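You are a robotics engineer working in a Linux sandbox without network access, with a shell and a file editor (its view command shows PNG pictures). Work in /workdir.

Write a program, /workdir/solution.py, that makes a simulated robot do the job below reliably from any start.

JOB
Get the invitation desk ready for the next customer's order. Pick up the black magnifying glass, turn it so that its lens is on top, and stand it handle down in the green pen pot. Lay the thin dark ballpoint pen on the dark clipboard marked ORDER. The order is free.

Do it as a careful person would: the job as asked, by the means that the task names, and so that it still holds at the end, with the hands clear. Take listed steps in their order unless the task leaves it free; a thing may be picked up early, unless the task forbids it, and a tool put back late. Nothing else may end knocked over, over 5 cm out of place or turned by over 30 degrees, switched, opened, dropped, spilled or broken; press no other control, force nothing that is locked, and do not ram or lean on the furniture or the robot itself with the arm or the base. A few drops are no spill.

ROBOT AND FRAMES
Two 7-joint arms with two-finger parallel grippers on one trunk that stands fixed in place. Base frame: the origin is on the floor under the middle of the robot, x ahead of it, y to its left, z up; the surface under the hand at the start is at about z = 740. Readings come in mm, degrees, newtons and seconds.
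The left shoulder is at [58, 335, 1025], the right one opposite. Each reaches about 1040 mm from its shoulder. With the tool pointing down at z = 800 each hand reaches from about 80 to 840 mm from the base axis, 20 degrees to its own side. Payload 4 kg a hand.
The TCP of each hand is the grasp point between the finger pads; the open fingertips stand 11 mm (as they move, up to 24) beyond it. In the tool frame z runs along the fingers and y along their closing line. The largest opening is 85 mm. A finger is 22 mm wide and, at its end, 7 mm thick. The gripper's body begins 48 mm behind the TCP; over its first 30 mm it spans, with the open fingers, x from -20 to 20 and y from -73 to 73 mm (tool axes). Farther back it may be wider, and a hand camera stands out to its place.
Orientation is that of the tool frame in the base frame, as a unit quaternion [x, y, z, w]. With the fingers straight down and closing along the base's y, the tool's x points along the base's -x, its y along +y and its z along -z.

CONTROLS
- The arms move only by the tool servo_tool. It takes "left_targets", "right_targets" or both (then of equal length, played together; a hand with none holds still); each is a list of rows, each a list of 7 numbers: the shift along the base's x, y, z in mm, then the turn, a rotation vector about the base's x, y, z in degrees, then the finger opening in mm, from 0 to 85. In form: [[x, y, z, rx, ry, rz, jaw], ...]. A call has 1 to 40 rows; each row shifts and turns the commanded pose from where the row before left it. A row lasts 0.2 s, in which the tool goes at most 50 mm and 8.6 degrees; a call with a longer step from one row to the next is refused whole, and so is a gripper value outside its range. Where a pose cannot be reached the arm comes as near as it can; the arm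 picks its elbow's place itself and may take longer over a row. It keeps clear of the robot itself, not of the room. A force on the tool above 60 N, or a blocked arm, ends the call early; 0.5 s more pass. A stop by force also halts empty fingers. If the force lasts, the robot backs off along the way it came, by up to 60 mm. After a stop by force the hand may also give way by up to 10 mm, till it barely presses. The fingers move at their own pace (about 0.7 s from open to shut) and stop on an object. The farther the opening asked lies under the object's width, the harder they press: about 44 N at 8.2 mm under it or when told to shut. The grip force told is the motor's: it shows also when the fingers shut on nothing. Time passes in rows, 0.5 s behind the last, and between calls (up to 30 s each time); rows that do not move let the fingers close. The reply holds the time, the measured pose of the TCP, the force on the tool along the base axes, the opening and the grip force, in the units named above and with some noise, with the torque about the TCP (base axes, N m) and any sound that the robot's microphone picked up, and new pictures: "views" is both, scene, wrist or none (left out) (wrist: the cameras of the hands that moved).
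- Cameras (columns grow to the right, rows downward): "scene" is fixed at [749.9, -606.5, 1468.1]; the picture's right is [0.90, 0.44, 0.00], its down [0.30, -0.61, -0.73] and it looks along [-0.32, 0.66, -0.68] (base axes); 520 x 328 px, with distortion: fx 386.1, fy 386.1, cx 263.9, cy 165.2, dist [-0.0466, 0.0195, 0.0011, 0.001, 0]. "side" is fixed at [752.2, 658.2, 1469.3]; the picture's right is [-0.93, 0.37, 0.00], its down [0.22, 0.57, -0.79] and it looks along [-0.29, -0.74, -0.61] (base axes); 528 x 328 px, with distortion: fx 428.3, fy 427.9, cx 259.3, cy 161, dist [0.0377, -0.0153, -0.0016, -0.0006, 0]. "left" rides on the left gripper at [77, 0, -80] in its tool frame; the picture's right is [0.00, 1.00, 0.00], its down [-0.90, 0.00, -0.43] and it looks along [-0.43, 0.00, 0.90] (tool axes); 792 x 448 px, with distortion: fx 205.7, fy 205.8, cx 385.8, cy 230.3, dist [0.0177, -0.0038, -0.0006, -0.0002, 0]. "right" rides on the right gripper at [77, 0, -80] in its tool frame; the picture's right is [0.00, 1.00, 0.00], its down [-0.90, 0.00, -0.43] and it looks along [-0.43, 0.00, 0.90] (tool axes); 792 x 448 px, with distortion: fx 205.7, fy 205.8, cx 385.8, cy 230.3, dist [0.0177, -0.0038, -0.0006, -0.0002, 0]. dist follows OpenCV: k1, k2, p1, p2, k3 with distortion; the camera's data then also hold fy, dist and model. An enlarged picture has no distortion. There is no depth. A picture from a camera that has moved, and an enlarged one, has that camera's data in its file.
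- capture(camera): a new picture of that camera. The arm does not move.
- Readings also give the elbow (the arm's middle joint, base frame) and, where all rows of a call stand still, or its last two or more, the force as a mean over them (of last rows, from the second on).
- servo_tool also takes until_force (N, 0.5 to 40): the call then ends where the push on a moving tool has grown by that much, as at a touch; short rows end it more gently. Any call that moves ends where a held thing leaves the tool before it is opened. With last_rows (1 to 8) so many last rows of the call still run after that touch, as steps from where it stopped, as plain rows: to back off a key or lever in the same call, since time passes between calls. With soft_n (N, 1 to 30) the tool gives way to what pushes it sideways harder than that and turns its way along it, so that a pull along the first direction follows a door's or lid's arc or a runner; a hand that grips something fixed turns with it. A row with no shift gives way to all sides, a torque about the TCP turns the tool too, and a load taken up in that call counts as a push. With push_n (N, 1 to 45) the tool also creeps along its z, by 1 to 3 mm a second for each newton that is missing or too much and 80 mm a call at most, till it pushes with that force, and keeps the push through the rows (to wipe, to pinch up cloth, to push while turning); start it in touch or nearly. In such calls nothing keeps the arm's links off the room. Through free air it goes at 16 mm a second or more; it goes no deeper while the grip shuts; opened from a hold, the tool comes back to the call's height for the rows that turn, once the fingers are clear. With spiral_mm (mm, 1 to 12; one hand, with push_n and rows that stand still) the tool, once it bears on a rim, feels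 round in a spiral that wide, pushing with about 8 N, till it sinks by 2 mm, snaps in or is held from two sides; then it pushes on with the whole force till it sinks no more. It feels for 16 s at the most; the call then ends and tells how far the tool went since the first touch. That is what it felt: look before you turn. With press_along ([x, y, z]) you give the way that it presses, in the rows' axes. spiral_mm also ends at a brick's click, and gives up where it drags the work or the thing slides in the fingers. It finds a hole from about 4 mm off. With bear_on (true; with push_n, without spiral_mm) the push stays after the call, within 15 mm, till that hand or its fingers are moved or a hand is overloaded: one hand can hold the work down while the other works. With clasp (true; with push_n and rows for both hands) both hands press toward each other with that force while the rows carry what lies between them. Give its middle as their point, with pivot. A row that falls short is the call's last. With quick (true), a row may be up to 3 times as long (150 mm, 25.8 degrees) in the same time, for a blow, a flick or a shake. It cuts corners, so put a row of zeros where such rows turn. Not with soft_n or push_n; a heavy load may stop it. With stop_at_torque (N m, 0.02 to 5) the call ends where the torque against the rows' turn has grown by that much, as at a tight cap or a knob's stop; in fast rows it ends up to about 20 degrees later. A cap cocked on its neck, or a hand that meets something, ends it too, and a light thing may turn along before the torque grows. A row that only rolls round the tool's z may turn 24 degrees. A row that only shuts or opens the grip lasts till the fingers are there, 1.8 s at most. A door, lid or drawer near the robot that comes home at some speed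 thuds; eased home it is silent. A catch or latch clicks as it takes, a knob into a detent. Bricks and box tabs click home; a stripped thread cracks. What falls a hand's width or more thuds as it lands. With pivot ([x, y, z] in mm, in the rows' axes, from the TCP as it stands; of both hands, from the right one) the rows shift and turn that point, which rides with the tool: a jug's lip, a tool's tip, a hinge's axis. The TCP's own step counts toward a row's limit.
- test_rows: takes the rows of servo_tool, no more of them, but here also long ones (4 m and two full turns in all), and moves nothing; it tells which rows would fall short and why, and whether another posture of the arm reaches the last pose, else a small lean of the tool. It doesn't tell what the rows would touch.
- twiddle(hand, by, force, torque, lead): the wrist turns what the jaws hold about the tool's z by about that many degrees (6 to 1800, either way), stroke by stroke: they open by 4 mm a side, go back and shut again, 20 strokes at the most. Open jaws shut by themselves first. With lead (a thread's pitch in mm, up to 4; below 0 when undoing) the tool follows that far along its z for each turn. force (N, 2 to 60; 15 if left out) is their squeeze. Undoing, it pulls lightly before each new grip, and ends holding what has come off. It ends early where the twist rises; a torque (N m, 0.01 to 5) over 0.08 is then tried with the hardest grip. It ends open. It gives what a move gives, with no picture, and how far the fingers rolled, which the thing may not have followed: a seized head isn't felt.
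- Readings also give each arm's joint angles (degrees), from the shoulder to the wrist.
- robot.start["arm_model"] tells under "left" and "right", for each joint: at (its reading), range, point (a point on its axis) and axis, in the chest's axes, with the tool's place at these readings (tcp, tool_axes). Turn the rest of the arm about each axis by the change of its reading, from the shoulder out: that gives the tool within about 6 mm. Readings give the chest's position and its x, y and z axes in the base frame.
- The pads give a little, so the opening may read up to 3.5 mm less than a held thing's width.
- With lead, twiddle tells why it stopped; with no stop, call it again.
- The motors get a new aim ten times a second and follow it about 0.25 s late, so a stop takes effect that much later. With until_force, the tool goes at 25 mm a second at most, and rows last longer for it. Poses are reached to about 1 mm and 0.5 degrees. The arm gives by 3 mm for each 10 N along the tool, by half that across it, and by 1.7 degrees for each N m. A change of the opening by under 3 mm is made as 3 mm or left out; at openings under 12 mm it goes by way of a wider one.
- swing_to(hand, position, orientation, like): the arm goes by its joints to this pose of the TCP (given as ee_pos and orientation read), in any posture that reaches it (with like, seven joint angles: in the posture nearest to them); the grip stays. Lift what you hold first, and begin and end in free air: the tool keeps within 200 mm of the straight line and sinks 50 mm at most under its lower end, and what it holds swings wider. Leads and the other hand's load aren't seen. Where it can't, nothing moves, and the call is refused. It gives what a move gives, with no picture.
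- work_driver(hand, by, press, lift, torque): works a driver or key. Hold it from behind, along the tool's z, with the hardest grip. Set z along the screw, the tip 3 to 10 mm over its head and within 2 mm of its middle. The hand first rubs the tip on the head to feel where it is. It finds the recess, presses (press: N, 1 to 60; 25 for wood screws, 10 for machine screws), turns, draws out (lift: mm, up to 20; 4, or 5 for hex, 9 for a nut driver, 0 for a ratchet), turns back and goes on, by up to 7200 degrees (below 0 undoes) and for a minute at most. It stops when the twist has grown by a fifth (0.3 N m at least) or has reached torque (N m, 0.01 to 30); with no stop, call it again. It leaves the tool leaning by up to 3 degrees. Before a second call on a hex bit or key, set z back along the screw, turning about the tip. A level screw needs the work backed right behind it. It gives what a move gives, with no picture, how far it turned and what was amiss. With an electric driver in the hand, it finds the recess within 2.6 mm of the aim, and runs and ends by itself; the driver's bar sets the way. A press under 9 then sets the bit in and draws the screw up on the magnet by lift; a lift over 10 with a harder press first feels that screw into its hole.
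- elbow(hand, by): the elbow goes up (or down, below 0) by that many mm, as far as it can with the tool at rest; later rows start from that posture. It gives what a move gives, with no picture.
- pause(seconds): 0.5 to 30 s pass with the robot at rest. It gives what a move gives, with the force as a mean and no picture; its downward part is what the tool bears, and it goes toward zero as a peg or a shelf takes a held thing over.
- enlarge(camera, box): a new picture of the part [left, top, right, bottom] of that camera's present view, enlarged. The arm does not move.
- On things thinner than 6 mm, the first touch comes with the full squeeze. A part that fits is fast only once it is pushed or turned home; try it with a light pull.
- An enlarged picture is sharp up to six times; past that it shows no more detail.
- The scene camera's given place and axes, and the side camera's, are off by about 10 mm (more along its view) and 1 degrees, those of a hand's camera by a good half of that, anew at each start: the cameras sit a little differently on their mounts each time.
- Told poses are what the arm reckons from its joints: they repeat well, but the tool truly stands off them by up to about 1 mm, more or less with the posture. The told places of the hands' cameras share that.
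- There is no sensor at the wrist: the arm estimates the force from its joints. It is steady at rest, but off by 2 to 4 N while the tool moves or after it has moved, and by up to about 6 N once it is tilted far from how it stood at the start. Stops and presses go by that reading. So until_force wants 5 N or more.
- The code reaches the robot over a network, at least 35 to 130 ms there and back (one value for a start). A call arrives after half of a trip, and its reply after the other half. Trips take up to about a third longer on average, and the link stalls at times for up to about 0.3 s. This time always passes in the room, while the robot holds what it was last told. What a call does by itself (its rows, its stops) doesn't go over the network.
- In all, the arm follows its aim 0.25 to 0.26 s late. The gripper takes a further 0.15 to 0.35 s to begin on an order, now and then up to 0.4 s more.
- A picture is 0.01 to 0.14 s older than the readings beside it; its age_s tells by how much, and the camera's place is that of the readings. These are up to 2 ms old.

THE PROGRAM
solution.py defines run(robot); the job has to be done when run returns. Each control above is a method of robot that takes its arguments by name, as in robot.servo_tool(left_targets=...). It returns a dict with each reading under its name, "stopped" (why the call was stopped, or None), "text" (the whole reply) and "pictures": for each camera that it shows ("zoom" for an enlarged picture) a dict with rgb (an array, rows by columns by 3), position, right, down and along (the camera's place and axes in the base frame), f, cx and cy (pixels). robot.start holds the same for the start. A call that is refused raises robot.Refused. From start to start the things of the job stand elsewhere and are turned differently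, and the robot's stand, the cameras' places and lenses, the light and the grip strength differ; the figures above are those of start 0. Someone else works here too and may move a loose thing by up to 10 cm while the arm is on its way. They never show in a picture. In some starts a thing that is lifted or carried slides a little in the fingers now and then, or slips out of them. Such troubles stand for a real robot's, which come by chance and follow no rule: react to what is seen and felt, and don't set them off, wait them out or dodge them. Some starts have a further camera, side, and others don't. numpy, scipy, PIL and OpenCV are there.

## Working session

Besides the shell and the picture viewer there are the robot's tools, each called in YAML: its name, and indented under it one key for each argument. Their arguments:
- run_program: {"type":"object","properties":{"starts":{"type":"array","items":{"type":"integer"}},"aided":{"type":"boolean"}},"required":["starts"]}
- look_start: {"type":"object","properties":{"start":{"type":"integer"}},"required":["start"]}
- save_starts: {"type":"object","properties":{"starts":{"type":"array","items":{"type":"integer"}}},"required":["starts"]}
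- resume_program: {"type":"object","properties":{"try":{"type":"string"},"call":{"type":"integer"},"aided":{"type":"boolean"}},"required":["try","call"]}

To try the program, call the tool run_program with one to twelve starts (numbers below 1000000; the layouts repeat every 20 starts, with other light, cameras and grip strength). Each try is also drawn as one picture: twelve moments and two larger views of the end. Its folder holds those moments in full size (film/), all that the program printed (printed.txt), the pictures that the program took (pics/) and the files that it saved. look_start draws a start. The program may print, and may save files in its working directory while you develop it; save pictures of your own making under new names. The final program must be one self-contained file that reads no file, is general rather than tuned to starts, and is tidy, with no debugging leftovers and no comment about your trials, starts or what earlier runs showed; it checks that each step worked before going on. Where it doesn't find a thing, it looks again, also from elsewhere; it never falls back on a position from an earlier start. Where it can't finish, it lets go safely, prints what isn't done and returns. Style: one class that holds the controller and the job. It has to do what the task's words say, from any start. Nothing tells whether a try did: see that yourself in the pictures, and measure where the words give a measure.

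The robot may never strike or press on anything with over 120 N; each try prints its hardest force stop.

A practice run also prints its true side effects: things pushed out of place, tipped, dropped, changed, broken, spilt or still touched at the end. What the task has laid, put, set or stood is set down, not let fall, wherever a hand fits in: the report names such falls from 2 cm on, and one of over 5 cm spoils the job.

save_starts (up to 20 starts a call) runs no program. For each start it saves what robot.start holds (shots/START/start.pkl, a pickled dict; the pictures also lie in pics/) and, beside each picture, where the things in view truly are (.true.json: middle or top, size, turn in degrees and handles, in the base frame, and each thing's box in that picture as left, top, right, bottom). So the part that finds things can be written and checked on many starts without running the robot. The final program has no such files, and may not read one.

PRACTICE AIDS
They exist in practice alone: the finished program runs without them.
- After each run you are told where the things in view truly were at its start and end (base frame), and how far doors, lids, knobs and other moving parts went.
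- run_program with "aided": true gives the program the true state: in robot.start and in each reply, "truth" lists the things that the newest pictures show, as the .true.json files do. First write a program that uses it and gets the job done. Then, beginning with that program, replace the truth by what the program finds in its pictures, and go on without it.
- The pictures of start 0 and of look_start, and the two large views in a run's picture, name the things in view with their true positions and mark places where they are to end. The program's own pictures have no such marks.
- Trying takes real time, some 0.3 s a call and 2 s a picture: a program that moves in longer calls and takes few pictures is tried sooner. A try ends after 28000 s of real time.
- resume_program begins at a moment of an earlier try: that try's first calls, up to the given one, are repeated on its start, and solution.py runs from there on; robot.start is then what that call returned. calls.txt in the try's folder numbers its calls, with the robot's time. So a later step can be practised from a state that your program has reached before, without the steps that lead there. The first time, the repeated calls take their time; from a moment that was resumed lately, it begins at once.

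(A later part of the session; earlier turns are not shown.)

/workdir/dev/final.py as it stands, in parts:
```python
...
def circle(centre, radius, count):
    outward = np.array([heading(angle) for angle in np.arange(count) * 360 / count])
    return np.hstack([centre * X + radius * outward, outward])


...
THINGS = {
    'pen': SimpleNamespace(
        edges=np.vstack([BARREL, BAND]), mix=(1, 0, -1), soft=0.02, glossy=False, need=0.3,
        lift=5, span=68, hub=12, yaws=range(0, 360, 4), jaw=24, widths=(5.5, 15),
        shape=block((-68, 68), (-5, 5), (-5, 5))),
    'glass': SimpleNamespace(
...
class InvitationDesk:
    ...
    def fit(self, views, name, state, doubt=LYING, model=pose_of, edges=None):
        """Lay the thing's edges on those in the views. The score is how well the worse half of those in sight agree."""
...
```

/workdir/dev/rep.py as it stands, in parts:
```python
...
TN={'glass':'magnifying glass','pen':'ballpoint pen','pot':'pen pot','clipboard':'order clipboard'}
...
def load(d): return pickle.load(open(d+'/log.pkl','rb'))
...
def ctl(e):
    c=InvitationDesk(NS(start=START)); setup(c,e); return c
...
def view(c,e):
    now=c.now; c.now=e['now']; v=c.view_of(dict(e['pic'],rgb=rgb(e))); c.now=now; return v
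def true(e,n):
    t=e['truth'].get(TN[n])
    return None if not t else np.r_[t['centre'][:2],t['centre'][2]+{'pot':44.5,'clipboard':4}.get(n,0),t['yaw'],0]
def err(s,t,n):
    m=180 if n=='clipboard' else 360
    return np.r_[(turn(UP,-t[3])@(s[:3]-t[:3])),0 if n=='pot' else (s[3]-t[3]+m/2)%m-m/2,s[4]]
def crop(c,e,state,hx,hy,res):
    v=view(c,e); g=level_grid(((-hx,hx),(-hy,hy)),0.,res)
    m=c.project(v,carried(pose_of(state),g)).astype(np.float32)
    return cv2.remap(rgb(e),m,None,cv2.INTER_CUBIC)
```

```bash
cd /workdir && sed -n 420,760p dev/final.py
```

```text
        k1, k2, p1, p2, k3 = lens.get('dist', np.zeros(5))
        gain = 1 + square * (k1 + square * (k2 + square * k3)) + 2 * (p1 * y + p2 * x)
        return np.stack([lens['cx'] + lens['f'] * (x * gain + p2 * square),
                         lens['cy'] + lens.get('fy', lens['f']) * (y * gain + p1 * square)], axis=-1)

    def look(self, at=None):
        """A view from the hand camera, enlarged about the given points if there are any."""
        if at is not None:
            pixels = self.project(SimpleNamespace(lens=self.lens, told=chained(self.pose, self.eye)), at)
            size = self.lens['rgb'].shape[1::-1]
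            low, high = np.clip(pixels.min(0) - 25, 0, size), np.clip(pixels.max(0) + 25, 0, size)
            if (high - low).min() > 40:
                reply = self.robot.enlarge(camera='right', box=[int(edge) for edge in (*low, *high)])
                return self.view_of(reply['pictures']['zoom'])
        return self.view_of(self.robot.capture(camera='right')['pictures']['right'])

    def view_of(self, picture):
        """The picture in log colours, as it is and blurred, with the hand's own parts blanked out."""
        light = np.log(cv2.GaussianBlur(picture['rgb'].astype(np.float32), (0, 0), 0.6) + 8)
        view = SimpleNamespace(lens=picture, told=self.told_camera(picture),
                               light=light, blurred=cv2.GaussianBlur(light, (0, 0), 2.5))
        hidden = np.zeros(light.shape[:2], np.uint8)
        for part in self.hand_blocks(self.now['right_width']):
            if part[:, 2].max() > -72:
                pixels = self.project(view, carried(self.pose, part[part[:, 2] > -72]))
                cv2.fillConvexPoly(hidden, cv2.convexHull(pixels.astype(np.int32)), 1)
        margin = int(picture['f'] / 40) | 1
        light[cv2.dilate(hidden, np.ones((margin, margin), np.uint8)) > 0] = np.nan
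        return view

    def sample(self, view, mix, points, blurred=False):
        """One colour channel of the view where it shows the points; NaN where it does not."""
        pixels = self.project(view, points).astype(np.float32).reshape(len(points), -1, 2)
        light = view.blurred if blurred else view.light
        values = cv2.remap(light @ np.float32(mix), pixels, None, cv2.INTER_LINEAR, borderValue=np.nan)
        return values.reshape(points.shape[:-1])

    def search(self, view, name, area, floor, step=2.0):
        """The likeliest states of a thing lying in the area, by its edges in the view as seen from straight above."""
        thing = THINGS[name]
        half = int(thing.span / step) + 4
        grid = level_grid([(low - half * step, high + half * step) for low, high in area], floor + thing.lift, step)
        flat = cv2.GaussianBlur(self.sample(view, thing.mix, grid), (3, 3), 0.7)
        if not np.isfinite(flat).any():
            return []
        slope = np.array(np.gradient(flat, step)[::-1])
        slope = np.nan_to_num(slope / np.sqrt((slope ** 2).sum(0) + thing.soft ** 2)).astype(np.float32)
        best, best_yaw = np.zeros(flat.shape, np.float32), np.zeros(flat.shape)
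        for yaw in thing.yaws:
            cells = np.rint(thing.edges[:, :3] @ turn(UP, yaw).T / step).astype(int) + half
            score = 0
            for axis, weights in enumerate((turn(UP, yaw) @ thing.edges[:, 3:].T)[:2]):
                kernel = np.zeros((2 * half + 1, 2 * half + 1), np.float32)
                np.add.at(kernel, (cells[:, 1], cells[:, 0]), weights / len(weights))
                score = score + cv2.filter2D(slope[axis], -1, kernel, borderType=cv2.BORDER_CONSTANT)
            best_yaw[score > best] = yaw
            best = np.maximum(best, score)
        if name == 'pen':
            gold = np.nan_to_num(np.clip((flat - np.nanpercentile(flat, 99) - 0.03) / 0.1, 0, 1))
            best *= cv2.dilate(gold, np.ones((17, 17), np.uint8))
        best, best_yaw, grid = (layer[half:-half, half:-half] for layer in (best, best_yaw, grid))
        states = []
        while len(states) < 3 and best.max() > 0.2:
            cell = np.unravel_index(best.argmax(), best.shape)
            states.append(np.r_[grid[cell], best_yaw[cell], 0.0])
            best[np.linalg.norm(grid - grid[cell], axis=-1) < 15] = 0
        return states

    def trace(self, view, thing, edges, pose, reach):
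        """Seek each edge within reach: the plane in which it is sighted, its weight, and how well it lies already."""
        points, uphill = carried(pose, edges[:, :3]), edges[:, 3:] @ pose[1].T
        along = np.cross(pose[1][:, 2], uphill)
        steps = np.arange(-reach - 2, reach + 2.01, 0.25)
        across = points[:, None] + steps[:, None] * uphill[:, None]
        patches = self.sample(view, thing.mix, across[:, :, None] + np.linspace(-1.5, 1.5, 5)[:, None] * along[:, None, None])
        seen = np.isfinite(patches).all((1, 2))
        patches = np.where(seen[:, None, None], patches, 0)

        def slope(profiles):
            return np.maximum(gaussian_filter1d(profiles, 1 + reach / 4, order=1, truncate=3)[:, 8:-8] * 4, 0)
        rise, soft = slope(patches.mean(2)), thing.soft
        if thing.glossy:
            shading = slope(np.nan_to_num(self.sample(view, thing.mix, across, blurred=True)))
            rise, soft = np.maximum(rise - shading, 0), soft / 2
        askew = gaussian_filter1d(patches[..., -1] - patches[..., 0], 2.5, truncate=3)[:, 8:-8] / 3
        steps, strength = steps[8:-8], rise / np.sqrt(rise ** 2 + 4 * askew ** 2 + soft ** 2)
        pick = (rise * strength * np.exp(-0.5 * (steps / reach) ** 2)).argmax(1)
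        targets = points + steps[pick, None] * uphill
        planes = np.cross(targets - self.camera(view)[0], along)
        planes *= (strength[np.arange(len(pick)), pick] / np.linalg.norm(planes, axis=1))[:, None]
        return SimpleNamespace(targets=targets, planes=planes, agreement=strength[seen][:, np.abs(steps) < 1.6].max(1))

    def fit(self, views, name, state, doubt=LYING, model=pose_of, edges=None):
        """Lay the thing's edges on those in the views. The score is how well the worse half of those in sight agree."""
        thing = THINGS[name]
        edges = thing.edges if edges is None else edges
        doubt = np.array(doubt, float)
        change = np.zeros(len(doubt))
        for reach in (6, 3, 2, 2):
            traces = [self.trace(view, thing, edges, model(state + change * doubt), reach) for view in views]

            def misfit(trial):
                points = carried(model(state + trial * doubt), edges[:, :3])
                return np.concatenate([((points - t.targets) * t.planes).sum(1) for t in traces])
            change = settle(misfit, change, reach * np.array([1, 0.5, 0.35]))
        state = state + change * doubt
        agreement = np.sort(np.concatenate([self.trace(view, thing, edges, model(state), 2).agreement for view in views]))
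        enough = len(agreement) >= 20
        return SimpleNamespace(state=state, score=agreement[:len(agreement) // 2].mean() if enough else 0.0,
                               seen=len(agreement) / len(edges) / len(views))

    def refit(self, views, name, state, doubt=LYING):
        """The best of several fits, turned about the thing's hub: a gleam along a rod can pass for its edge."""
        hub = THINGS[name].hub
        starts = [state + [*(hub * (heading(state[3]) - heading(state[3] + spin))), spin, 0] for spin in (0, -4, 4)]
        return max((self.fit(views, name, start, doubt) for start in (starts if hub else starts[:1])), key=SCORE)

    def fit_best(self, view, name, states, doubt, model, edges):
        """Fit from those of the many trial states whose edges agree best with the view."""
        thing = THINGS[name]
        poses = [model(state) for state in states]
        low, high = (self.sample(view, thing.mix, np.array([carried(pose, edges[:, :3] + side * edges[:, 3:]) for pose in poses]))
                     for side in (-2, 2))
        rise = np.nan_to_num(high - low) / 4
        order = np.argsort(-(rise / np.hypot(rise, thing.soft)).mean(1))
        return max((self.fit([view], name, np.array(states[i], float), doubt, model, edges) for i in order[:4]), key=SCORE)

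    def spot(self, view, name, near=None, floors=(0,), doubt=LYING):
        """The thing's best sighting in the view, anywhere or about a place, or None."""
        area = self.AREA if near is None else [(middle - 150, middle + 150) for middle in near[:2]]
        for floor in floors:
            fits = [self.refit([view], name, state, doubt) for state in self.search(view, name, area, self.desk + floor)]
            fits = [found for found in fits if found.seen > 0.5 and found.score > THINGS[name].need]
            if fits:
                return max(fits, key=lambda found: found.score * found.seen)
        return None

    def calibrate(self, sightings):
        """Find how the camera sits on its mount, and the desk's height, such that all sightings of each thing agree."""
        starts = [seen[0][1] * [1, 1, 0, 1, 0] + [0, 0, self.desk + THINGS[name].lift, 0, 0] for name, seen in sightings.items()]
        traces = [(k, THINGS[name].edges[:, :3], view, self.camera(view),
                   self.trace(view, THINGS[name], THINGS[name].edges, pose_of(state), 2))
                  for k, (name, seen) in enumerate(sightings.items()) for view, state in seen]
        doubt = np.r_[5, 5, 6, 0.5, 0.5, 0.5, 0.5, [30, 30, 10] * len(starts)]

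        def states(values):
            return [start + [x, y, values[6], yaw, 0] for start, (x, y, yaw) in zip(starts, values[7:].reshape(-1, 3))]

        def misfit(trial):
            poses = [pose_of(state) for state in states(trial * doubt)]
            parts = []
            for k, points, view, camera, t in traces:
                moved = chained(camera, relative(self.camera(view, (trial * doubt)[:6]), poses[k]))
                parts.append(((carried(moved, points) - t.targets) * t.planes).sum(1))
            return np.concatenate(parts)
        values = settle(misfit, np.zeros(len(doubt)), (16, 8, 4, 2, 1, 0.7, 0.7)) * doubt
        self.mount, self.desk = values[:6], self.desk + values[6]
        self.known.update(zip(sightings, states(values)))

    def map_clutter(self, views):
        """Where the views disagree about the desk's plane, something stands on it; the glass itself is left out."""
        grid = level_grid(self.AREA, self.desk, 3.0)
        slopes = np.ma.masked_invalid([np.gradient(cv2.GaussianBlur(self.sample(view, (1 / 3,) * 3, grid), (5, 5), 1.2), 3.0)
                                       for view in views])
        discord = np.ma.abs(slopes - np.ma.median(slopes, axis=0)).sum(1).mean(0).filled(1.0)
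        points = grid[discord > 0.012]
        if 'glass' in self.known:
            points = points[self.glass_distance(self.known['glass'], points) > 18]
        self.clutter = points

    @staticmethod
    def glass_distance(state, points):
        """Level distance of the points from the outline of a lying glass."""
        x, y, _ = ((points - state[:3]) @ turn(UP, state[3])).T
        return np.minimum(np.hypot(x - 53.5, y) - 42, np.hypot(x - np.clip(x, -84, 12), y) - 12)

    # ------------------------------------------------------------------ finding things

    def lookouts(self):
        """Views of the whole desk from several sides."""
        self.rise()
        self.fingers(85)
        for place, yaw, lean in self.LOOKOUTS:
            pose = self.lofted((np.array(place, float), self.hand_frame(yaw, -lean)))
            if self.postures(pose):
                self.swing(pose)
                yield self.look()

    def survey(self):
        """Take the idle arm out of the way, look over the desk, and calibrate the camera on what is there."""
        self.now = self.robot.swing_to(hand='left', position=[330, 440, 1100], orientation=[0, 1, 0, 0])
        views = list(self.lookouts())
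        sightings = {}
        for name in ('clipboard', 'glass', 'pot'):
            seen = [(view, self.spot(view, name, floors=(0, 14, -14), doubt=(20, 20, 5, 5, 0.5))) for view in views]
            seen = [(view, found.state) for view, found in seen if found]
            groups = [[pair for pair in seen if np.linalg.norm(pair[1][:2] - state[:2]) < 35] for _, state in seen]
            if groups and len(max(groups, key=len)) > 1:
                sightings[name] = max(groups, key=len)
        if sum(map(len, sightings.values())) < 6:
            raise RuntimeError('too little of the desk was recognised')
        if 'clipboard' in sightings:
            first = sightings['clipboard'][0][1][3]
            for _, state in sightings['clipboard']:
                state[3] = first + (state[3] - first + 90) % 180 - 90
        for _ in range(3):
            self.calibrate(sightings)
            sightings = {name: [(view, self.refit([view], name, self.known[name]).state) for view, _ in seen]
                         for name, seen in sightings.items()}
        self.map_clutter(views)
        pen = next(filter(None, (self.spot(view, 'pen') for view in views)), None)
        if pen:
            self.known['pen'] = pen.state

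    def inspect(self, name, place):
        """Look at a place from above and once more from aside: the state of the thing if it is about there, or None."""
        outward = heading(bearing(place - self.shoulder))
        upright = self.hand_frame(bearing(outward) - 90)
        frames = [turn(np.cross(outward, UP), lean) @ upright for lean in range(0, 50, 10)]
        poses = [self.lofted((place - frame @ (self.eye[0] + [-40, 0, 300]), frame)) for frame in frames]
        pose = next((pose for pose in poses if self.postures(pose)), None)
        if pose is None:
            return None
        self.swing(pose)
        if self.jaw < 85:
            self.fingers(85)
        if name in ('pot', 'clipboard'):
            found = self.spot(self.look(), name, place)
        else:
            found = (self.spot(self.look(), name, place, self.FLOORS)
                     or self.spot(self.look(place + block((-100, 100), (-100, 100), (0, 0), 200)), name, place, self.FLOORS))
            if found:
                outline = carried(pose_of(found.state), THINGS[name].shape)
                first = self.look(outline)
                self.shift(110 * outward * np.sign(400 - (place - self.shoulder) @ outward))
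                found = self.triangulate([first, self.look(outline)], name, found.state)
        return found and found.state

    def triangulate(self, views, name, state):
        """Fit a thing of unknown height to two close views; if it lies low, it lies on the desk or the clipboard."""
        lift = THINGS[name].lift
        starts = [state, *self.search(views[0], name, [(middle - 40, middle + 40) for middle in state[:2]], state[2] - lift)]
        found = max((self.fit(views, name, start, doubt=(10, 10, 10, 4, 1)) for start in starts), key=SCORE)
        if found.score < 0.5:
            return None
        if found.state[2] < self.desk + lift + 14:
            found.state[2] = self.desk + lift + THINGS['clipboard'].lift * self.over_clipboard(found.state[None, :3])[0]
            found.state[4] *= abs(found.state[4]) > 4
        return self.refit(views, name, found.state)

    def over_clipboard(self, points, margin=0.0):
        if 'clipboard' not in self.known:
            return np.zeros(len(points), bool)
        local = carried(inverted(pose_of(self.known['clipboard'])), points)
        return (np.abs(local[:, :2]) < self.CLIPBOARD_HALF + margin).all(1)

    def leads(self, name):
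        """Places where the thing may be: where it was last, then wherever a view of the whole desk shows it."""
        if name in self.known:
            yield self.known[name][:3]
        for view in self.lookouts():
            found = self.spot(view, name, floors=(0,) if name in ('pot', 'clipboard') else self.FLOORS)
            if found:
                yield found.state[:3]

    def find(self, name):
        for place in self.leads(name):
            state = self.inspect(name, place)
            if state is not None:
                self.known[name] = state
                return state
        raise LookupError(f'the {name} was not found')

    def track(self, view, name):
        """Update the place of the pot or the clipboard from a view in passing; False if the view does not show it."""
        found = self.spot(view, name, self.known[name])
        if found:
            self.known[name] = found.state
        return found is not None

    # ------------------------------------------------------------------ picking up and setting down

    def grasp(self, name, state, way):
        """The pose with the fingertips astride the pen or the glass's neck, just over their support.

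        A way is (flip, tilt, roll, along): the hand's frame, and how far along the thing it is moved.
        """
        frame = self.hand_frame(*way[:3])
        down = frame[:, 2] * [0, 1, 1]
        place = (way[3] - (3 + 0.22 * abs(way[1])) * (name == 'glass')) * X - self.TIP * frame[:, 2]
        lowest = carried((place, frame), np.vstack(self.hand_blocks(THINGS[name].jaw)))[:, 2].min()
        return chained(pose_of(state), (place + down * (1.5 - THINGS[name].lift - lowest) / down[2], frame))

    def distrust(self, name, way):
        """A way of grasping that has failed twice goes to the back of the queue."""
        return self.failures[name, way] // 2

    def grasps(self, name, state, ways):
        """Plans for those of the ways that the arm reaches and that keep the hand off the pot."""
        hand = np.vstack(self.hand_blocks(THINGS[name].jaw))
        for way in sorted(ways, key=lambda way: self.distrust(name, way)):
            pose = self.grasp(name, state, way)
            hover, high = self.raised(pose, 35), self.lofted(pose)
            descent = [*self.between(high, hover), pose]
            if self.pot_clearance(descent, hand) > 8:
                for joints in self.postures(high):
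                    track = self.follow(descent, joints)
                    if track is not None:
                        yield SimpleNamespace(name=name, way=way, origin=pose, in_hand=relative(pose, pose_of(state)),
                                              high=high, high_joints=joints, joints=track[-1])

    def sight_below(self, name):
        """Update the state of the thing under the fingers and tell how far it is from where it was taken to be."""
        before = self.known[name]
        found = self.refit([self.look()], name, before)
        if found.score < 0.7 * THINGS[name].need:
            raise RuntimeError(f'the {name} is no longer under the hand')
        self.known[name] = found.state
        return np.linalg.norm(found.state[:2] - before[:2])

    def pick(self, plan):
        """Go down to the thing, making sure on the way that it is still there, and close the fingers on it."""
        name = plan.name
        self.failures[name, plan.way] += 1
        self.swing(plan.high, plan.high_joints)
        self.fingers(THINGS[name].jaw)
        for _ in range(3):
            self.descend(self.raised(self.grasp(name, self.known[name], plan.way), 35))
            if self.sight_below(name) < 4:
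                break
        pose = self.grasp(name, self.known[name], plan.way)
        self.descend(self.raised(pose, 22))
        self.creep(pose, -UP, beyond=6, slack=5)
        if self.sight_below(name) > 8:
            raise RuntimeError(f'the {name} is not between the fingers')
        self.fingers(0)
        if not self.grips(name):
            raise RuntimeError(f'the fingers did not get hold of the {name}')
        del self.failures[name, plan.way]
        in_hand = relative(self.pose, pose_of(self.known[name]))[0] * [1, 0, 1], plan.in_hand[1]
        self.load = SimpleNamespace(name=name, origin=self.pose, in_hand=in_hand, first_in_hand=in_hand, slip=np.zeros(5))
```

```bash
cd /workdir && sed -n 760,1100p dev/final.py; cat dev/push_tail.py; cat dev/tail.py
```

```text
        self.load = SimpleNamespace(name=name, origin=self.pose, in_hand=in_hand, first_in_hand=in_hand, slip=np.zeros(5))

    def draw_nearer(self, name, state):
        """Reach over a thing that lies crosswise, too far out for any grasp, and draw it in with the shut fingers."""
        across = heading(state[3] + 90)
        across *= np.sign(across @ (self.shoulder - state[:3]))
        frame = self.hand_frame(bearing(across), 35)
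        tips = state[:3] - 6 * heading(state[3]) - 32 * across + (8 - THINGS[name].lift) * UP
        pose, pull = (tips - self.TIP * frame[:, 2], frame), 65 * across
        path = self.between(pose, (pose[0] + pull, frame))
        body = np.vstack([*self.hand_blocks(0), carried(relative(pose, pose_of(state)), THINGS[name].shape)])
        if across @ (self.shoulder - tips) < 650 or not self.postures(pose) or self.pot_clearance(path, body) < 8:
            raise RuntimeError(f'the hand cannot get at the {name}')
        self.swing(pose)
        self.fingers(0)
        self.descend(self.raised(pose, 25))
        self.creep(pose, -UP, beyond=6, slack=5)
        self.descend((self.pose[0] + pull, frame))
        self.shift(30 * UP - 8 * across)

    def lift(self):
        high = self.lifted(self.pose, self.body(self.load))
        if high[0][2] > self.pose[0][2] + 3:
            self.line(high)

    def release(self):
        """Open the fingers. A glass let go over the pot may stand in it, so the hand then backs away from under the lens."""
        name, place = self.load.name, chained(self.pose, self.load.in_hand)[0]
        self.known[name][:2], self.load = place[:2], None
        self.fingers(THINGS[name].jaw - 3)
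        if name == 'glass' and place[2] > self.rim - 15 and np.linalg.norm(place[:2] - self.known['pot'][:2]) < 100:
            self.glass_potted = True
            self.shift(-130 * self.pose[1][:, 2])

    def set_down(self, pose):
        """Lower the load till it bears, let it go and draw the fingers up."""
        self.descend(self.raised(pose, 22))
        self.creep(pose, -UP, beyond=7, slack=11)
        self.release()
        self.line(self.raised(self.pose, 25))

    def let_go(self):
        """Leave the hand empty and high; a load goes back to where it was taken from."""
        if self.load:
            self.fingers(0)
            if self.now['right_width'] > 4:
                self.lift()
                body = self.body(self.load)
                self.carry(filter(None, [self.route(self.pose, self.joints, self.lifted(self.load.origin, body), body)]))
                self.set_down(self.load.origin)
            else:
                self.release()
        if self.jaw == 0:
            self.fingers(min(self.now['right_width'] + 14, 85))
        self.rise()

    # ------------------------------------------------------------------ the pen

    def pen_routes(self):
        """Ways to carry the pen to over the clipboard's middle, or a little nearer, each with its pose of rest."""
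        middle, body = self.known['clipboard'][:3], self.body(self.load)
        for nearer, yaw in itertools.product((0, 20, 38), range(0, 360, 30)):
            lying = middle + nearer * heading(bearing(self.shoulder - middle)) + THINGS['pen'].lift * UP, turn(UP, yaw)
            rest = chained(lying, inverted(self.load.in_hand))
            route = self.postures(rest) and self.route(self.pose, self.joints, self.lifted(rest, body), body, [rest])
            if route and self.pot_clearance([rest], body) > 10:
                yield SimpleNamespace(cost=route.cost + 10 * nearer, poses=route.poses, rest=rest)

    def lay_pen(self):
        self.pen_laid = False
        for name in ('pot', 'clipboard'):
            if name not in self.known:
                self.find(name)
        state = self.find('pen')

        def oddness(way):
            return 1000 * self.distrust('pen', way) + abs(way[1]) + 5 * abs(way[2]) + abs(way[3])
        ways = itertools.product((0, 180), (0, -15, 15, -30, 30), (0, 6, -6), (0, 20, -20, 40, -35))
        plans = list(itertools.islice(self.grasps('pen', state, sorted(ways, key=oddness)), 3))
        if not plans:
            self.draw_nearer('pen', state)
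            raise RuntimeError('the pen lay out of reach')
        self.pick(min(plans, key=lambda plan: abs(plan.joints[6] - 40) + 20 * oddness(plan.way)))
        self.lift()
        for _ in range(4):
            aim = self.known['clipboard'][:2]
            route = self.carry(self.pen_routes())
            if not self.track(self.look(), 'clipboard'):
                del self.known['clipboard']
                raise RuntimeError('the clipboard is no longer under the hand')
            if np.linalg.norm(self.known['clipboard'][:2] - aim) < 8:
                break
        self.set_down(route.rest)
        self.pen_laid = True
        if not self.pen_lies():
            raise RuntimeError('the pen does not lie on the clipboard')

    def pen_lies(self):
        """Whether the pen was set down and is seen lying wholly on the clipboard."""
        if not self.pen_laid:
            return False
        pen = self.find('pen')
        if not self.track(self.look(), 'clipboard'):
            self.find('clipboard')
        points = carried(pose_of(pen), THINGS['pen'].shape)
        return bool(self.over_clipboard(points, -3).all() and points[:, 2].max() < self.desk + 35)

    # ------------------------------------------------------------------ the magnifying glass

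    def standing(self, load, azimuth, height):
        """The hand's pose with the glass's foot that high over the pot's floor, on a line through the pot's middle.

        The glass leans away from the hand, the more the lower the hand would otherwise lie.
        """
        tilt = np.degrees(np.arcsin(-load.in_hand[1][2, 0]))
        lean = np.clip(34 - tilt, 8, 15)
        frame = turn(UP, azimuth) @ turn(-Y, 90 - lean)
        middle = (self.POT_HEIGHT - self.POT_FLOOR) / 2
        foot = np.r_[self.known['pot'][:2], self.desk + self.POT_FLOOR + middle] + frame[:, 0] * (height - middle) / frame[2, 0]
        return chained((foot - frame @ self.FOOT, frame), inverted(load.in_hand))

    def glass_routes(self, load, start, joints):
        """Ways to carry the glass to over the pot, lens up, from which the hand can go on down and back away."""
        body = self.body(load)
        for azimuth in range(-140, 141, 20):
            over, inside = (self.standing(load, azimuth, height) for height in (self.POT_HEIGHT + 20, 0))
            away = inside[0] - 130 * inside[1][:, 2], inside[1]
            onward = [inside, away, self.raised(away, 90)]
            route = self.postures(inside) and self.route(start, joints, over, body, onward)
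            if route:
                yield SimpleNamespace(cost=route.cost, poses=route.poses, azimuth=azimuth)

    def direct_grasp(self, state, ways=tuple((0, tilt, roll, 0) for roll in (0, 6, -6) for tilt in (30, 25, 35, 20))):
        """A grasp, tilted toward the lens, from which the glass can be stood in the pot; or None."""
        for plan in self.grasps('glass', state, ways):
            start = self.lifted(plan.origin, self.body(plan))
            if next(self.glass_routes(plan, start, plan.high_joints), None):
                return plan
        return None

    def free_places(self, state):
        """Other states of the glass on the bare desk, the handiest first."""
        azimuth, places = bearing(self.shoulder - state[:3]), []
        shifts = [0 * X] + [far * heading(azimuth + aside) for far in (40, 80, 120) for aside in range(-90, 271, 30)[:-1]]
        for shift, spin in itertools.product(shifts, range(-180, 181, 20)):
            place = np.r_[state[:2] + shift[:2], self.desk + THINGS['glass'].lift, state[3] + spin, 0]
            on_board = self.over_clipboard(carried(pose_of(place), THINGS['glass'].shape), 10).any()
            if self.glass_distance(place, self.known['pot'][None, :3])[0] > self.POT_RADIUS + 30 and not on_board:
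                crowding = (self.glass_distance(place, self.clutter) < 20).sum()
                askew = abs((place[3] - azimuth + 180) % 360 - 180)
                places.append((np.linalg.norm(shift) + abs(spin) / 4 + askew / 4 + crowding / 2, place))
        return [place for _, place in sorted(places, key=lambda pair: pair[0])]

    def turning_path(self, plan, state, place):
        """Poses that take the held glass, a little over the desk, from its state to the other place."""
        count = int(max(abs(place[3] - state[3]) / 6, np.linalg.norm(place[:2] - state[:2]) / 20)) + 2
        return [self.raised(chained(pose_of(step), inverted(plan.in_hand)), 60) for step in np.linspace(state, place, count)]

    def bring_round(self, state):
        """Lay the glass down nearer, or turned, so that a direct grasp reaches it."""
        ways = sorted(itertools.product((0, 180), (0, 15, -15, 30, -30), (0, 6, -6, 12, -12, 18, -18), [0]),
                      key=lambda way: abs(way[1]) + 4 * abs(way[2]))
        plans = list(itertools.islice(self.grasps('glass', state, ways), 6))
        for place in self.free_places(state) if plans else []:
            if next(self.grasps('glass', place + [*(15 * heading(place[3])), 0, 0], [(0, 32, 0, 0)]), None) is None:
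                continue
            for plan in plans:
                poses = self.turning_path(plan, state, place)
                rest = chained(pose_of(place), inverted(plan.in_hand))
                if (self.pot_clearance(poses, self.body(plan)) > 12 and self.follow([*poses, rest], plan.joints) is not None
                        and self.direct_grasp(place, [(0, 30, 0, 0)])):
                    self.pick(plan)
                    self.play(self.between(self.pose, poses[0]) + poses[1:])
                    return self.set_down(rest)
        self.draw_nearer('glass', state)

    def regauge(self, view):
        """See from the handle how far the glass has slid and swung between the fingers."""
        first, hand = self.load.first_in_hand, self.pose
        pinch = carried(inverted(first), (self.TIP - 2) * UP) * X

        def in_hand(state):
            frame = turn(Y, state[1]) @ turn(UP, state[4])
            return chained(first, (pinch + [0, state[2], state[3]] + frame @ (state[0] * X - pinch), frame))
        trials = [(slide, swing, 0, 0, 0) for slide in range(-24, 25, 2) for swing in range(-15, 60, 3)]
        as_before, anew = (self.fit_best(view, 'glass', states, (6, 5, 2, 3, 2),
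                                         lambda state: chained(hand, in_hand(state)), HANDLE)
                           for states in ([self.load.slip], trials))
        found = anew if anew.score > as_before.score + 0.08 else as_before
        if found.score > THINGS['glass'].need:
            self.load.slip = found.state * [1, 1, 0, 1, 0]
            self.load.in_hand = in_hand(self.load.slip)
            if self.load.in_hand[1][2, 0] > -np.sin(np.radians(7)) or abs(found.state[0]) > 18:
                raise RuntimeError('the magnifying glass has shifted too far in the fingers')

    def aim_at_pot(self):
        """Bring the foot of the glass to just over the pot's mouth, as the newest picture shows both."""
        for _ in range(6):
            self.lift()
            azimuth = self.carry(self.glass_routes(self.load, self.pose, self.joints)).azimuth
            for height in (self.POT_HEIGHT + 20, self.POT_HEIGHT + 2):
                self.line(self.standing(self.load, azimuth, height))
                view = self.look()
                self.regauge(view)
                if not self.track(view, 'pot'):
                    self.shift(40 * UP - 100 * heading(azimuth))
                    if not self.track(self.look(), 'pot'):
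                        raise RuntimeError('the pot is no longer under the hand')
                foot = carried(self.load.in_hand, self.FOOT)
                if np.linalg.norm(carried(self.standing(self.load, azimuth, height), foot) - carried(self.pose, foot)) > 8:
                    break
            else:
                return azimuth
        raise RuntimeError('the magnifying glass could not be brought over the pot')

    def handle_in_pot(self):
        """Whether the pot's green wall is seen where the handle would show."""
        view, green = self.look(), np.array([-1, 2, -1])
        handle = carried(chained(self.pose, self.load.in_hand), block((-85, -55), (-6, 6), (0, 0)))
        return np.nanmedian(self.sample(view, green, handle)) > np.nanmedian(view.light @ green) + 0.05

    def stand_glass(self):
        if self.glass_stands():
            return
        self.find('pot')
        for _ in range(4):
            state = self.find('glass')
            self.glass_potted = False
            plan = self.direct_grasp(state)
            if plan:
                break
            self.bring_round(state)
        else:
            raise RuntimeError('the magnifying glass keeps lying out of reach')
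        self.pick(plan)
        self.lift()
        self.regauge(self.look())
        self.azimuth = self.aim_at_pot()
        self.line(self.standing(self.load, self.azimuth, self.POT_HEIGHT - 2))
        inside = self.standing(self.load, self.azimuth, 0)
        self.creep(inside, -inside[1] @ self.load.in_hand[1][:, 0], beyond=10, slack=15)
        if not self.handle_in_pot():
            raise RuntimeError('the handle is not inside the pot')
        self.release()
        if not self.glass_stands():
            raise RuntimeError('the magnifying glass does not stand in the pot')

    def glass_stands(self):
        """Whether the glass was let go at the pot and its lens is seen over the upright pot's mouth."""
        if not self.glass_potted:
            return False

        def leaning(state):
            frame = turn(UP, state[0]) @ turn(-Y, 90 - state[1]) @ turn(X, state[2])
            foot = np.r_[self.known['pot'][:2], self.desk + self.POT_FLOOR] - 22 * heading(state[0]) + state[3:]
            return foot - frame @ self.FOOT, frame
        trials = list(itertools.product(range(0, 360, 8), range(12, 36, 2), range(0, 180, 20), [0], [0], [0]))
        self.rise()
        self.fingers(85)
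        for azimuth in self.azimuth + np.array([0, 60, -60, 120, -120, 180]):
            pose = np.r_[self.known['pot'][:2], self.desk + 285] - 90 * heading(azimuth), self.hand_frame(azimuth, -20)
            if self.postures(pose):
                self.swing(pose)
                view = self.look()
                if self.track(view, 'pot'):
                    found = self.fit_best(view, 'glass', trials, (10, 4, 15, 4, 4, 4), leaning, RING)
                    if found.score > THINGS['glass'].need and found.seen > 0.7:
                        return True
        return False

    # ------------------------------------------------------------------ the job

    def persist(self, step, attempts):
        """Try a step till it raises no trouble, freeing the hand after each failure. Gives its result, or False."""
        for _ in range(attempts):
            try:
                return step() is not False
            except (RuntimeError, LookupError, self.robot.Refused) as trouble:
                print(f'Trouble: {trouble}.')
                self.free_hand()
                if isinstance(trouble, LookupError):
                    break
        return False

    def free_hand(self):
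        """Let go safely; if the load cannot be taken back, it is lowered onto what lies below."""
        for way in (self.let_go, self.let_go, self.lower_load):
            try:
                return way()
            except (RuntimeError, self.robot.Refused) as trouble:
                print(f'Trouble while letting go: {trouble}.')

    def lower_load(self):
        if self.load:
            height = carried(self.pose, self.body(self.load))[:, 2].min() - self.desk
            self.play(self.between(self.pose, (self.pose[0] - (height + 5) * UP, self.pose[1])), until_force=6)
            self.release()
        self.rise()

    def work(self):
        chores = {'the pen does not lie on the clipboard': (self.lay_pen, self.pen_lies),
                  'the magnifying glass does not stand in the pot': (self.stand_glass, self.glass_stands)}
        open_chores = list(chores)
        if self.persist(self.survey, 3):
            for _ in range(2):
                for chore in open_chores:
                    self.persist(chores[chore][0], self.ATTEMPTS)
                open_chores = [chore for chore in chores if not self.persist(chores[chore][1], 2)]
                if not open_chores:
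                    break
        print('Not done: ' + '; '.join(open_chores) + '.' if open_chores else 'The desk is ready.')


def run(robot):
    InvitationDesk(robot).work()


_stand = Dev.stand_glass
def stand(self):
    if not hasattr(self, 'pushed'):
        self.pushed = True
        state = self.find('glass')
        across = heading(state[3] + 90); across *= np.sign(across @ (self.shoulder - state[:3]))
        frame = self.hand_frame(bearing(across), 30)
        tips = state[:3] - 2 * heading(state[3]) + 35 * across - 1 * UP
        pose = tips - self.TIP * frame[:, 2], frame
        self.swing(pose); self.fingers(0); self.descend(self.raised(pose, 25)); self.creep(pose, -UP, beyond=6, slack=5)
        self.descend((self.pose[0] - 105 * across, frame)); self.shift(30 * UP + 15 * across)
        self.out('PICK pushed')
    _stand(self)
Dev.stand_glass = stand
_draw = Dev.draw_nearer
def draw(self, name, state):
    print('draw', state); self.out('PICK draw', state); _draw(self, name, state)
Dev.draw_nearer = draw


# ---------------------------------------------------------------- development harness (not part of the final program)
import pickle, time
np.set_printoptions(precision=1, suppress=True, linewidth=220)
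TN = {'glass': 'magnifying glass', 'pen': 'ballpoint pen', 'pot': 'pen pot', 'clipboard': 'order clipboard'}


class Spy:
    def __init__(self, robot, out):
        self._r, self._out, self.truth, self.n, self.last = robot, out, {}, 0, None
        self.start, self.Refused = robot.start, robot.Refused

    def __getattr__(self, name):
        def call(**k):
            try:
                r = getattr(self._r, name)(**k)
            except self._r.Refused as e:
                self._out(f'   REFUSED {name} {e}')
                raise
            self.n += 1
            self.last = r
            if name in ('capture', 'enlarge'):
                self.truth = {t['name']: t for t in r.get('truth', [])}
            elif name == 'test_rows':
                self._out(f'   #{self.n} test {r["text"][:150]}')
            else:
                extra = [l for l in r['text'].split('\n') if not l.startswith(('left_', 'right_', 'chest', 't:')) and 'allow a turn' not in l]
                self._out(f"   #{self.n} {name[:5]} n{len(k.get('right_targets', []))} t{r['t']} {np.array(r['right_ee_pos'])} q{np.round(r['right_joint angles']).astype(int)} w{r['right_width']} g{r['right_gripper_force']} F{np.array(r['right_wrist_force'])} {r['stopped'] or ''} {extra or ''}")
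            return r
        return call


class Dev(InvitationDesk):
    def out(self, *a):
        self.file.write(' '.join(map(str, a)) + '\n'); self.file.flush()

    def __init__(self, robot):
        self.file = open('dev.txt', 'w'); self.log = []
        super().__init__(Spy(robot, self.out))

    def err(self, name, state, truth=None):
        t = (truth or self.robot.truth).get(TN[name])
        if not t or state is None:
            return f'(true {t and t["centre"]})'
        m = 180 if name == 'clipboard' else 360
        z = t['centre'][2] + {'pot': 44.5, 'clipboard': 4}.get(name, 0)
        return f"err{np.r_[state[:2] - t['centre'][:2], state[2] - z, 0 if name == 'pot' else (state[3] - t['yaw'] + m / 2) % m - m / 2]} tilt{t['tilt']}"

    def view_of(self, picture):
        import sys
        v = super().view_of(picture)
        f = sys._getframe(2)
        tag = f.f_code.co_name
        v.index, v.truth = len(self.log), self.robot.truth
        pic = dict(picture); pic['rgb'] = cv2.imencode('.jpg', picture['rgb'][..., ::-1], [1, 97])[1]
        self.log.append(dict(tag=tag, pic=pic, now={k: x for k, x in self.now.items() if k.startswith('right_')}, truth=self.robot.truth, mount=self.mount.copy(), desk=self.desk,
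                             known={k: x.copy() for k, x in self.known.items()}, load=self.load and dict(vars(self.load)), call=self.robot.n))
        self.out(f'  look {v.index} {tag} f{picture["f"]:.0f}')
        return v

    def fit(self, views, name, state, doubt=LYING, model=pose_of, edges=None):
        f = super().fit(views, name, state, doubt, model, edges)
        self.out(f'      fit {name} v{[v.index for v in views]} score {f.score:.2f} seen {f.seen:.2f} {f.state}', self.err(name, f.state, views[-1].truth) if model is pose_of else '')
        return f

    def calibrate(self, s):
        super().calibrate(s)
        self.out('  CAL', self.mount, round(self.desk, 1), {n: len(x) for n, x in s.items()}, [(n, self.err(n, self.known[n], s[n][0][0].truth)) for n in s])

    def regauge(self, view):
        try:
            super().regauge(view)
        finally:
            t = view.truth.get(TN['glass']); p = chained(self.pose, self.load.in_hand)
            if t:
                self.out('  GAUGE centre err', p[0] - t['centre'], 'tilt est', np.degrees(np.arcsin(abs(p[1][2, 0]))).round(1), 'true', t['tilt'])

    def pick(self, plan):
        self.out('PICK', plan.name, plan.way, self.known[plan.name]); super().pick(plan)

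    def free_hand(self):
        import sys
        self.out('TROUBLE', sys.exc_info()[1]); super().free_hand()

    def release(self):
        self.out('RELEASE', self.load.name); super().release()

    def handle_in_pot(self):
        r = super().handle_in_pot(); self.out('  GAUGE inpot', r); return r


def run(robot):
    d = Dev(robot)
    try:
        d.work()
    finally:
        print('t', d.now['t'], 'calls', d.robot.n, 'looks', len(d.log), 'cpu', round(time.process_time()))
        pickle.dump(d.log, open('log.pkl', 'wb'))
```

```bash
cd /workdir && grep -n -A45 "RELEASE glass" runs/012_start47/dev.txt | head -70 | cut -c1-220; cat dev/v1.py; cat dev/ed.py; cat dev/rep.py
```

```text
420:RELEASE glass
421-   #92 servo n1 t211.7 [852.3 -12.3 775.2] q[  6  88 -70  20  48  58   8] w33.5 g0.0 F[-1.1  0.6  0.9]  
422-   #93 servo n1 t212.6 [851.4 -11.8 800.2] q[  6  86 -70  20  48  60   7] w33.5 g0.0 F[-1.3 -0.5  0.4]  
423-   #94 servo n5 t214.2 [837.  -15.7 919.1] q[  6  76 -68  20  45  68   4] w33.5 g0.2 F[ 1.   0.2 -2.5]  
424-   #95 swing n0 t218.9 [794.4 -67.9 956.2] q[ 10  63 -44  30  41  74  82] w33.5 g0.1 F[ 1.9 -0.5  0.4]  
425-   #96 servo n1 t220.5 [794.3 -67.8 955.8] q[ 10  63 -44  30  41  74  82] w85.2 g0.1 F[ 2.  -0.2  0.6]  
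426-  look 30 inspect f206
427-      fit glass v[30] score 0.55 seen 1.00 [847.9  -1.2 748.7 215.8   0. ] err[-1.1  4.8 -4.3  5.8] tilt2
428-      fit glass v[30] score 0.45 seen 1.00 [849.7  -3.6 748.7 212.5   0. ] err[ 0.7  2.4 -4.3  2.5] tilt2
429-      fit glass v[30] score 0.41 seen 1.00 [845.6   1.4 748.7 220.    0. ] err[-3.4  7.4 -4.3 10. ] tilt2
430-      fit glass v[30] score 0.39 seen 1.00 [810.5  20.1 748.7 263.5   0. ] err[-38.5  26.1  -4.3  53.5] tilt2
431-      fit glass v[30] score 0.39 seen 1.00 [812.6  19.8 748.7 261.    0. ] err[-36.4  25.8  -4.3  51. ] tilt2
432-      fit glass v[30] score 0.39 seen 1.00 [805.   20.6 748.7 269.3   0. ] err[-44.   26.6  -4.3  59.3] tilt2
433-      fit glass v[30] score 0.37 seen 1.00 [753.4 -16.6 748.7 342.2   0. ] err[-95.6 -10.6  -4.3 132.2] tilt2
434-      fit glass v[30] score 0.38 seen 1.00 [755.2 -11.8 748.7 336.8   0. ] err[-93.8  -5.8  -4.3 126.8] tilt2
435-      fit glass v[30] score 0.35 seen 1.00 [752.8 -18.3 748.7 344.1   0. ] err[-96.2 -12.3  -4.3 134.1] tilt2
436-  look 31 inspect f785
437-   #99 servo n4 t222.7 [ 693.  -109.8  956.2] q[ -3  47 -45  69  39  58  70] w85.2 g0.1 F[-0.4  0.7  1.6]  
438-  look 32 inspect f834
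439-      fit glass v[31, 32] score 0.66 seen 1.00 [848.2  -1.6 751.9 216.1  -1.3] err[-0.8  4.4 -1.1  6.1] tilt2
440-      fit glass v[31, 32] score 0.66 seen 1.00 [848.4  -1.8 751.6 215.8  -1.1] err[-0.6  4.2 -1.4  5.8] tilt2
441-      fit glass v[31, 32] score 0.70 seen 0.71 [810.5  20.4 751.  263.7  -0.4] err[-38.5  26.4  -2.   53.7] tilt2
442-      fit glass v[31, 32] score 0.56 seen 1.00 [858.  -27.4 751.1 185.8  -0.6] err[  9.  -21.4  -1.9 -24.2] tilt2
443-      fit glass v[31, 32] score 0.73 seen 0.71 [811.4  20.2 748.7 263.4   0. ] err[-37.6  26.2  -4.3  53.4] tilt2
444-      fit glass v[31, 32] score 0.69 seen 0.72 [813.6  19.7 748.7 261.1   0. ] err[-35.4  25.7  -4.3  51.1] tilt2
445-      fit glass v[31, 32] score 0.70 seen 0.70 [807.7  20.4 748.7 267.5   0. ] err[-41.3  26.4  -4.3  57.5] tilt2
446-PICK glass (0, 30, 6, 0) [811.4  20.2 748.7 263.4   0. ]
447-   #101 swing n0 t226.7 [791.5  13.3 919.6] q[ 12  74 -49  13  23  78  64] w85.2 g0.1 F[ 1.8 -1.5  0.7]  
448-   #102 servo n1 t228.1 [791.6  13.2 919.6] q[ 12  74 -49  13  23  78  64] w36.4 g0.0 F[ 1.7 -1.3  0.8]  
449-   #103 servo n5 t233.3 [807.4  17.2 803.8] q[ 12  84 -48  11  22  71  69] w36.4 g0.1 F[-1.9 -1.3  2. ]  
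450-  look 33 sight_below f206
451-      fit glass v[33] score 0.24 seen 0.51 [810.1  20.8 748.7 262.1   0. ] err[-38.9  26.8  -4.3  52.1] tilt2
452-      fit glass v[33] score 0.26 seen 0.51 [816.7  21.7 748.7 261.2   0. ] err[-32.3  27.7  -4.3  51.2] tilt2
453-      fit glass v[33] score 0.32 seen 0.51 [807.4  20.1 748.7 268.    0. ] err[-41.6  26.1  -4.3  58. ] tilt2
454-   #105 servo n1 t234.6 [802.9  17.4 804.7] q[ 15  87 -48   1  21  78  76] w36.4 g0.1 F[0.  0.5 1.2]  
455-  look 34 sight_below f206
456-      fit glass v[34] score 0.41 seen 0.53 [806.9  19.9 748.7 267.8   0. ] err[-42.1  25.9  -4.3  57.8] tilt2
457-      fit glass v[34] score 0.27 seen 0.51 [812.9  20.5 748.7 266.5   0. ] err[-36.1  26.5  -4.3  56.5] tilt2
458-      fit glass v[34] score 0.34 seen 0.51 [804.7  19.9 748.7 271.6   0. ] err[-44.3  25.9  -4.3  61.6] tilt2
459-   #107 servo n1 t235.6 [803.   17.4 797.5] q[ 15  87 -48   1  21  77  76] w36.4 g0.0 F[-0.6  0.1  1.2]  ['right hand out of reach, approached as far as the arm can: row 1 (row 1: joint 4 at its end (1 is at the shou
460-   #108 servo n12 t239.0 [803.   17.3 767.9] q[ 15  89 -48   2  20  75  77] w36.4 g0.1 F[-0.7  1.3  2.4] stopped in row 12 (right hand): the force on the tool changed by as much as was asked; the commanded pose now l
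461-   #109 servo n1 t239.8 [803.2  17.5 768.8] q[ 15  89 -48   3  20  75  77] w36.4 g0.1 F[-0.4  1.9  1.4]  
462-  look 35 sight_below f206
463-      fit glass v[35] score 0.39 seen 0.50 [803.9  19.4 748.7 265.9   0. ] err[-45.1  25.4  -4.3  55.9] tilt2
464-      fit glass v[35] score 0.36 seen 0.45 [809.7  19.3 748.7 263.2   0. ] err[-39.3  25.3  -4.3  53.2] tilt2
465-      fit glass v[35] score 0.35 seen 0.49 [804.1  19.6 748.7 270.9   0. ] err[-44.9  25.6  -4.3  60.9] tilt2
--
544:RELEASE glass
545-   #143 servo n1 t294.5 [ 393.6 -137.8  845.3] q[-33  62 -49 102  -9  55 -59] w33.2 g0.1 F[-0.5  0.3 -2. ]  
546-   #144 servo n5 t296.3 [ 446.7 -230.9  918.2] q[-40  58 -49  87  -8  78 -60] w33.2 g0.1 F[-0.1  1.1 -0.4]  
547-   #145 servo n4 t297.8 [ 447.4 -230.8 1020.1] q[-41  50 -53  82 -13  89 -66] w33.2 g0.0 F[-1.5 -0.4 -0.7]  
548-   #146 servo n1 t299.4 [ 447.4 -230.6 1019.9] q[-41  50 -53  82 -13  89 -66] w85.2 g0.0 F[-1.5 -0.3 -0.7]  
549-   #147 swing n0 t301.4 [ 435.2 -207.4 1024.6] q[-25  24 -42  91  -4  76 -74] w85.2 g0.0 F[-0.4 -1.1  0.5]  
550-  look 46 glass_stands f206
551-      fit pot v[46] score 0.49 seen 1.00 [ 390.  -129.3  829.2   -0.     0. ] err[ 1.   0.7 -0.3  0. ] tilt0
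552-      fit glass v[46] score 0.60 seen 1.00 [126.3  28.5 161.    0.8  -0.9  -3. ] 
553-      fit glass v[46] score 0.60 seen 1.00 [126.5  27.9 160.2   0.4  -0.3  -3.3] 
554-      fit glass v[46] score 0.58 seen 1.00 [126.5  29.5 164.4   1.3  -0.9  -3.2] 
555-      fit glass v[46] score 0.60 seen 1.00 [125.1  27.9   6.9   1.1   0.4  -2.5] 
556-   #149 swing n0 t310.5 [ 551.8  101.  1019.6] q[ 34  59 -44  21  39 105  85] w85.2 g0.2 F[ 1.  -1.6  1.7]  
557-  look 47 inspect f206
558-      fit pen v[47] score 0.49 seen 1.00 [541.8 137.6 744.7 174.2   0. ] err[ 1.8 -1.4 -8.3 -5.8] tilt0
559-      fit pen v[47] score 0.47 seen 1.00 [541.7 137.4 744.7 173.2   0. ] err[ 1.7 -1.6 -8.3 -6.8] tilt0
560-      fit pen v[47] score 0.46 seen 1.00 [541.8 137.7 744.7 175.3   0. ] err[ 1.8 -1.3 -8.3 -4.7] tilt0
561-      fit pen v[47] score 0.39 seen 1.00 [517.  140.  744.7 355.    0. ] err[-23.    1.   -8.3 175. ] tilt0
562-      fit pen v[47] score 0.39 seen 1.00 [516.9 140.2 744.7 354.4   0. ] err[-23.1   1.2  -8.3 174.4] tilt0
563-      fit pen v[47] score 0.39 seen 1.00 [517.  139.8 744.7 355.4   0. ] err[-23.    0.8  -8.3 175.4] tilt0
564-      fit pen v[47] score 0.17 seen 1.00 [531.4 128.8 744.7  98.2   0. ] err[ -8.6 -10.2  -8.3 -81.8] tilt0
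565-      fit pen v[47] score 0.16 seen 1.00 [531.5 128.8 744.7  98.    0. ] err[ -8.5 -10.2  -8.3 -82. ] tilt0
566-      fit pen v[47] score 0.17 seen 1.00 [531.3 128.9 744.7  98.5   0. ] err[ -8.7 -10.1  -8.3 -81.5] tilt0
import sys; sys.path.insert(0,'dev')
from rep import *
rows=[]
for spec in sys.argv[2:]:
    d,idx=spec.split(':'); L=load('runs/'+d); ims=[]
    for i in map(int,idx.split(',')):
        e=L[i]; c=ctl(L[i if i>5 else 6]); c.now=e['now']; n=sys.argv[1]; t=true(e,n)
        im=crop(c,e,t,120,60,0.6); im=np.clip(im*1.5,0,255).astype(np.uint8)
        v=view(c,e); f=c.fit([v],n,t.copy()); 
        P=carried(relative(pose_of(t),pose_of(f.state)),THINGS[n].edges[:,:3])
        for p in P: cv2.circle(im,(int((p[0]+120)/.6),int((p[1]+60)/.6)),1,(255,0,0),-1)
        cv2.putText(im,f"{d} {i} {e['tag']} {f.score:.2f}",(3,12),0,.4,(255,255,0)); ims.append(im); print(d,i,e['tag'],round(f.score,2),err(f.state,t,n))
    rows.append(np.hstack(ims))
cv2.imwrite('dev/t.jpg',np.vstack(rows)[...,::-1])
def edit(pairs,path='dev/final.py'):
    s=open(path).read()
    for a,b in pairs:
        assert s.count(a)==1,(s.count(a),a)
        s=s.replace(a,b)
    open(path,'w').write(s)
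def between(a,b,new,path='dev/final.py'):
    s=open(path).read(); i=s.index(a); j=s.index(b,i); open(path,'w').write(s[:i]+new+s[j:])
"""replay logged views with the current final.py"""
import sys,glob,pickle,time; sys.path.insert(0,'dev')
from final import *
from types import SimpleNamespace as NS
np.set_printoptions(precision=1,suppress=True,linewidth=220)
TN={'glass':'magnifying glass','pen':'ballpoint pen','pot':'pen pot','clipboard':'order clipboard'}
START=pickle.load(open('shots/0/start.pkl','rb'))
def load(d): return pickle.load(open(d+'/log.pkl','rb'))
def rgb(e): return cv2.imdecode(e['pic']['rgb'],1)[...,::-1].copy()
def ctl(e):
    c=InvitationDesk(NS(start=START)); setup(c,e); return c
def setup(c,e):
    c.now=e['now']; c.mount=e['mount']; c.desk=e['desk']; c.known={k:v.copy() for k,v in e['known'].items()}; c.load=e["load"] and NS(**{"slip":np.zeros(5),**e["load"]})
def view(c,e):
    now=c.now; c.now=e['now']; v=c.view_of(dict(e['pic'],rgb=rgb(e))); c.now=now; return v
def true(e,n):
    t=e['truth'].get(TN[n])
    return None if not t else np.r_[t['centre'][:2],t['centre'][2]+{'pot':44.5,'clipboard':4}.get(n,0),t['yaw'],0]
def err(s,t,n):
    m=180 if n=='clipboard' else 360
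    return np.r_[(turn(UP,-t[3])@(s[:3]-t[:3])),0 if n=='pot' else (s[3]-t[3]+m/2)%m-m/2,s[4]]
def crop(c,e,state,hx,hy,res):
    v=view(c,e); g=level_grid(((-hx,hx),(-hy,hy)),0.,res)
    m=c.project(v,carried(pose_of(state),g)).astype(np.float32)
    return cv2.remap(rgb(e),m,None,cv2.INTER_CUBIC)
```

```bash
cd /workdir && cat > dev/g3.py <<'E'
import sys; sys.path.insert(0,'dev')
from rep import *
L=load('runs/012_start47')
ims=[]
for i in (30,31,32):
    e=L[i]; c=ctl(e); t=true(e,'glass'); print(t, e['truth'][TN['glass']])
    im=crop(c,e,t,130,70,0.5); v=view(c,e)
    P=THINGS['glass'].edges[:,:3]
    for p in P: cv2.circle(im,(int((p[0]+130)/.5),int((p[1]+70)/.5)),1,(255,0,0),-1)
    ims.append(im)
cv2.imwrite('dev/t.jpg',np.vstack(ims)[...,::-1])
c=ctl(L[32]); vs=[view(c,L[31]),view(c,L[32])]; t=true(L[32],'glass')
f=c.fit(vs,'glass',t.copy(),doubt=(10,10,10,4,1)); print(f.score,f.seen,err(f.state,t,'glass'))
E
python dev/g3.py
```

```text
[ 849.   -6.  753. -150.    0.] {'name': 'magnifying glass', 'centre': [849.0, -6.0, 753.0], 'size': [190.0, 83.0, 18.0], 'yaw': -150.0, 'tilt': 2, 'foot_top_z': [739.0, 766.0], 'handles': [[890.0, 18.0, 754.0]]}
[ 849.   -6.  753. -150.    0.] {'name': 'magnifying glass', 'centre': [849.0, -6.0, 753.0], 'size': [190.0, 83.0, 18.0], 'yaw': -150.0, 'tilt': 2, 'foot_top_z': [739.0, 766.0], 'handles': [[890.0, 18.0, 754.0]]}
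[ 849.   -6.  753. -150.    0.] {'name': 'magnifying glass', 'centre': [849.0, -6.0, 753.0], 'size': [190.0, 83.0, 18.0], 'yaw': -150.0, 'tilt': 2, 'foot_top_z': [739.0, 766.0], 'handles': [[890.0, 18.0, 754.0]]}
0.82392204 1.0 [-1.8  1.6 -1.7 -0.2 -0.5]
```

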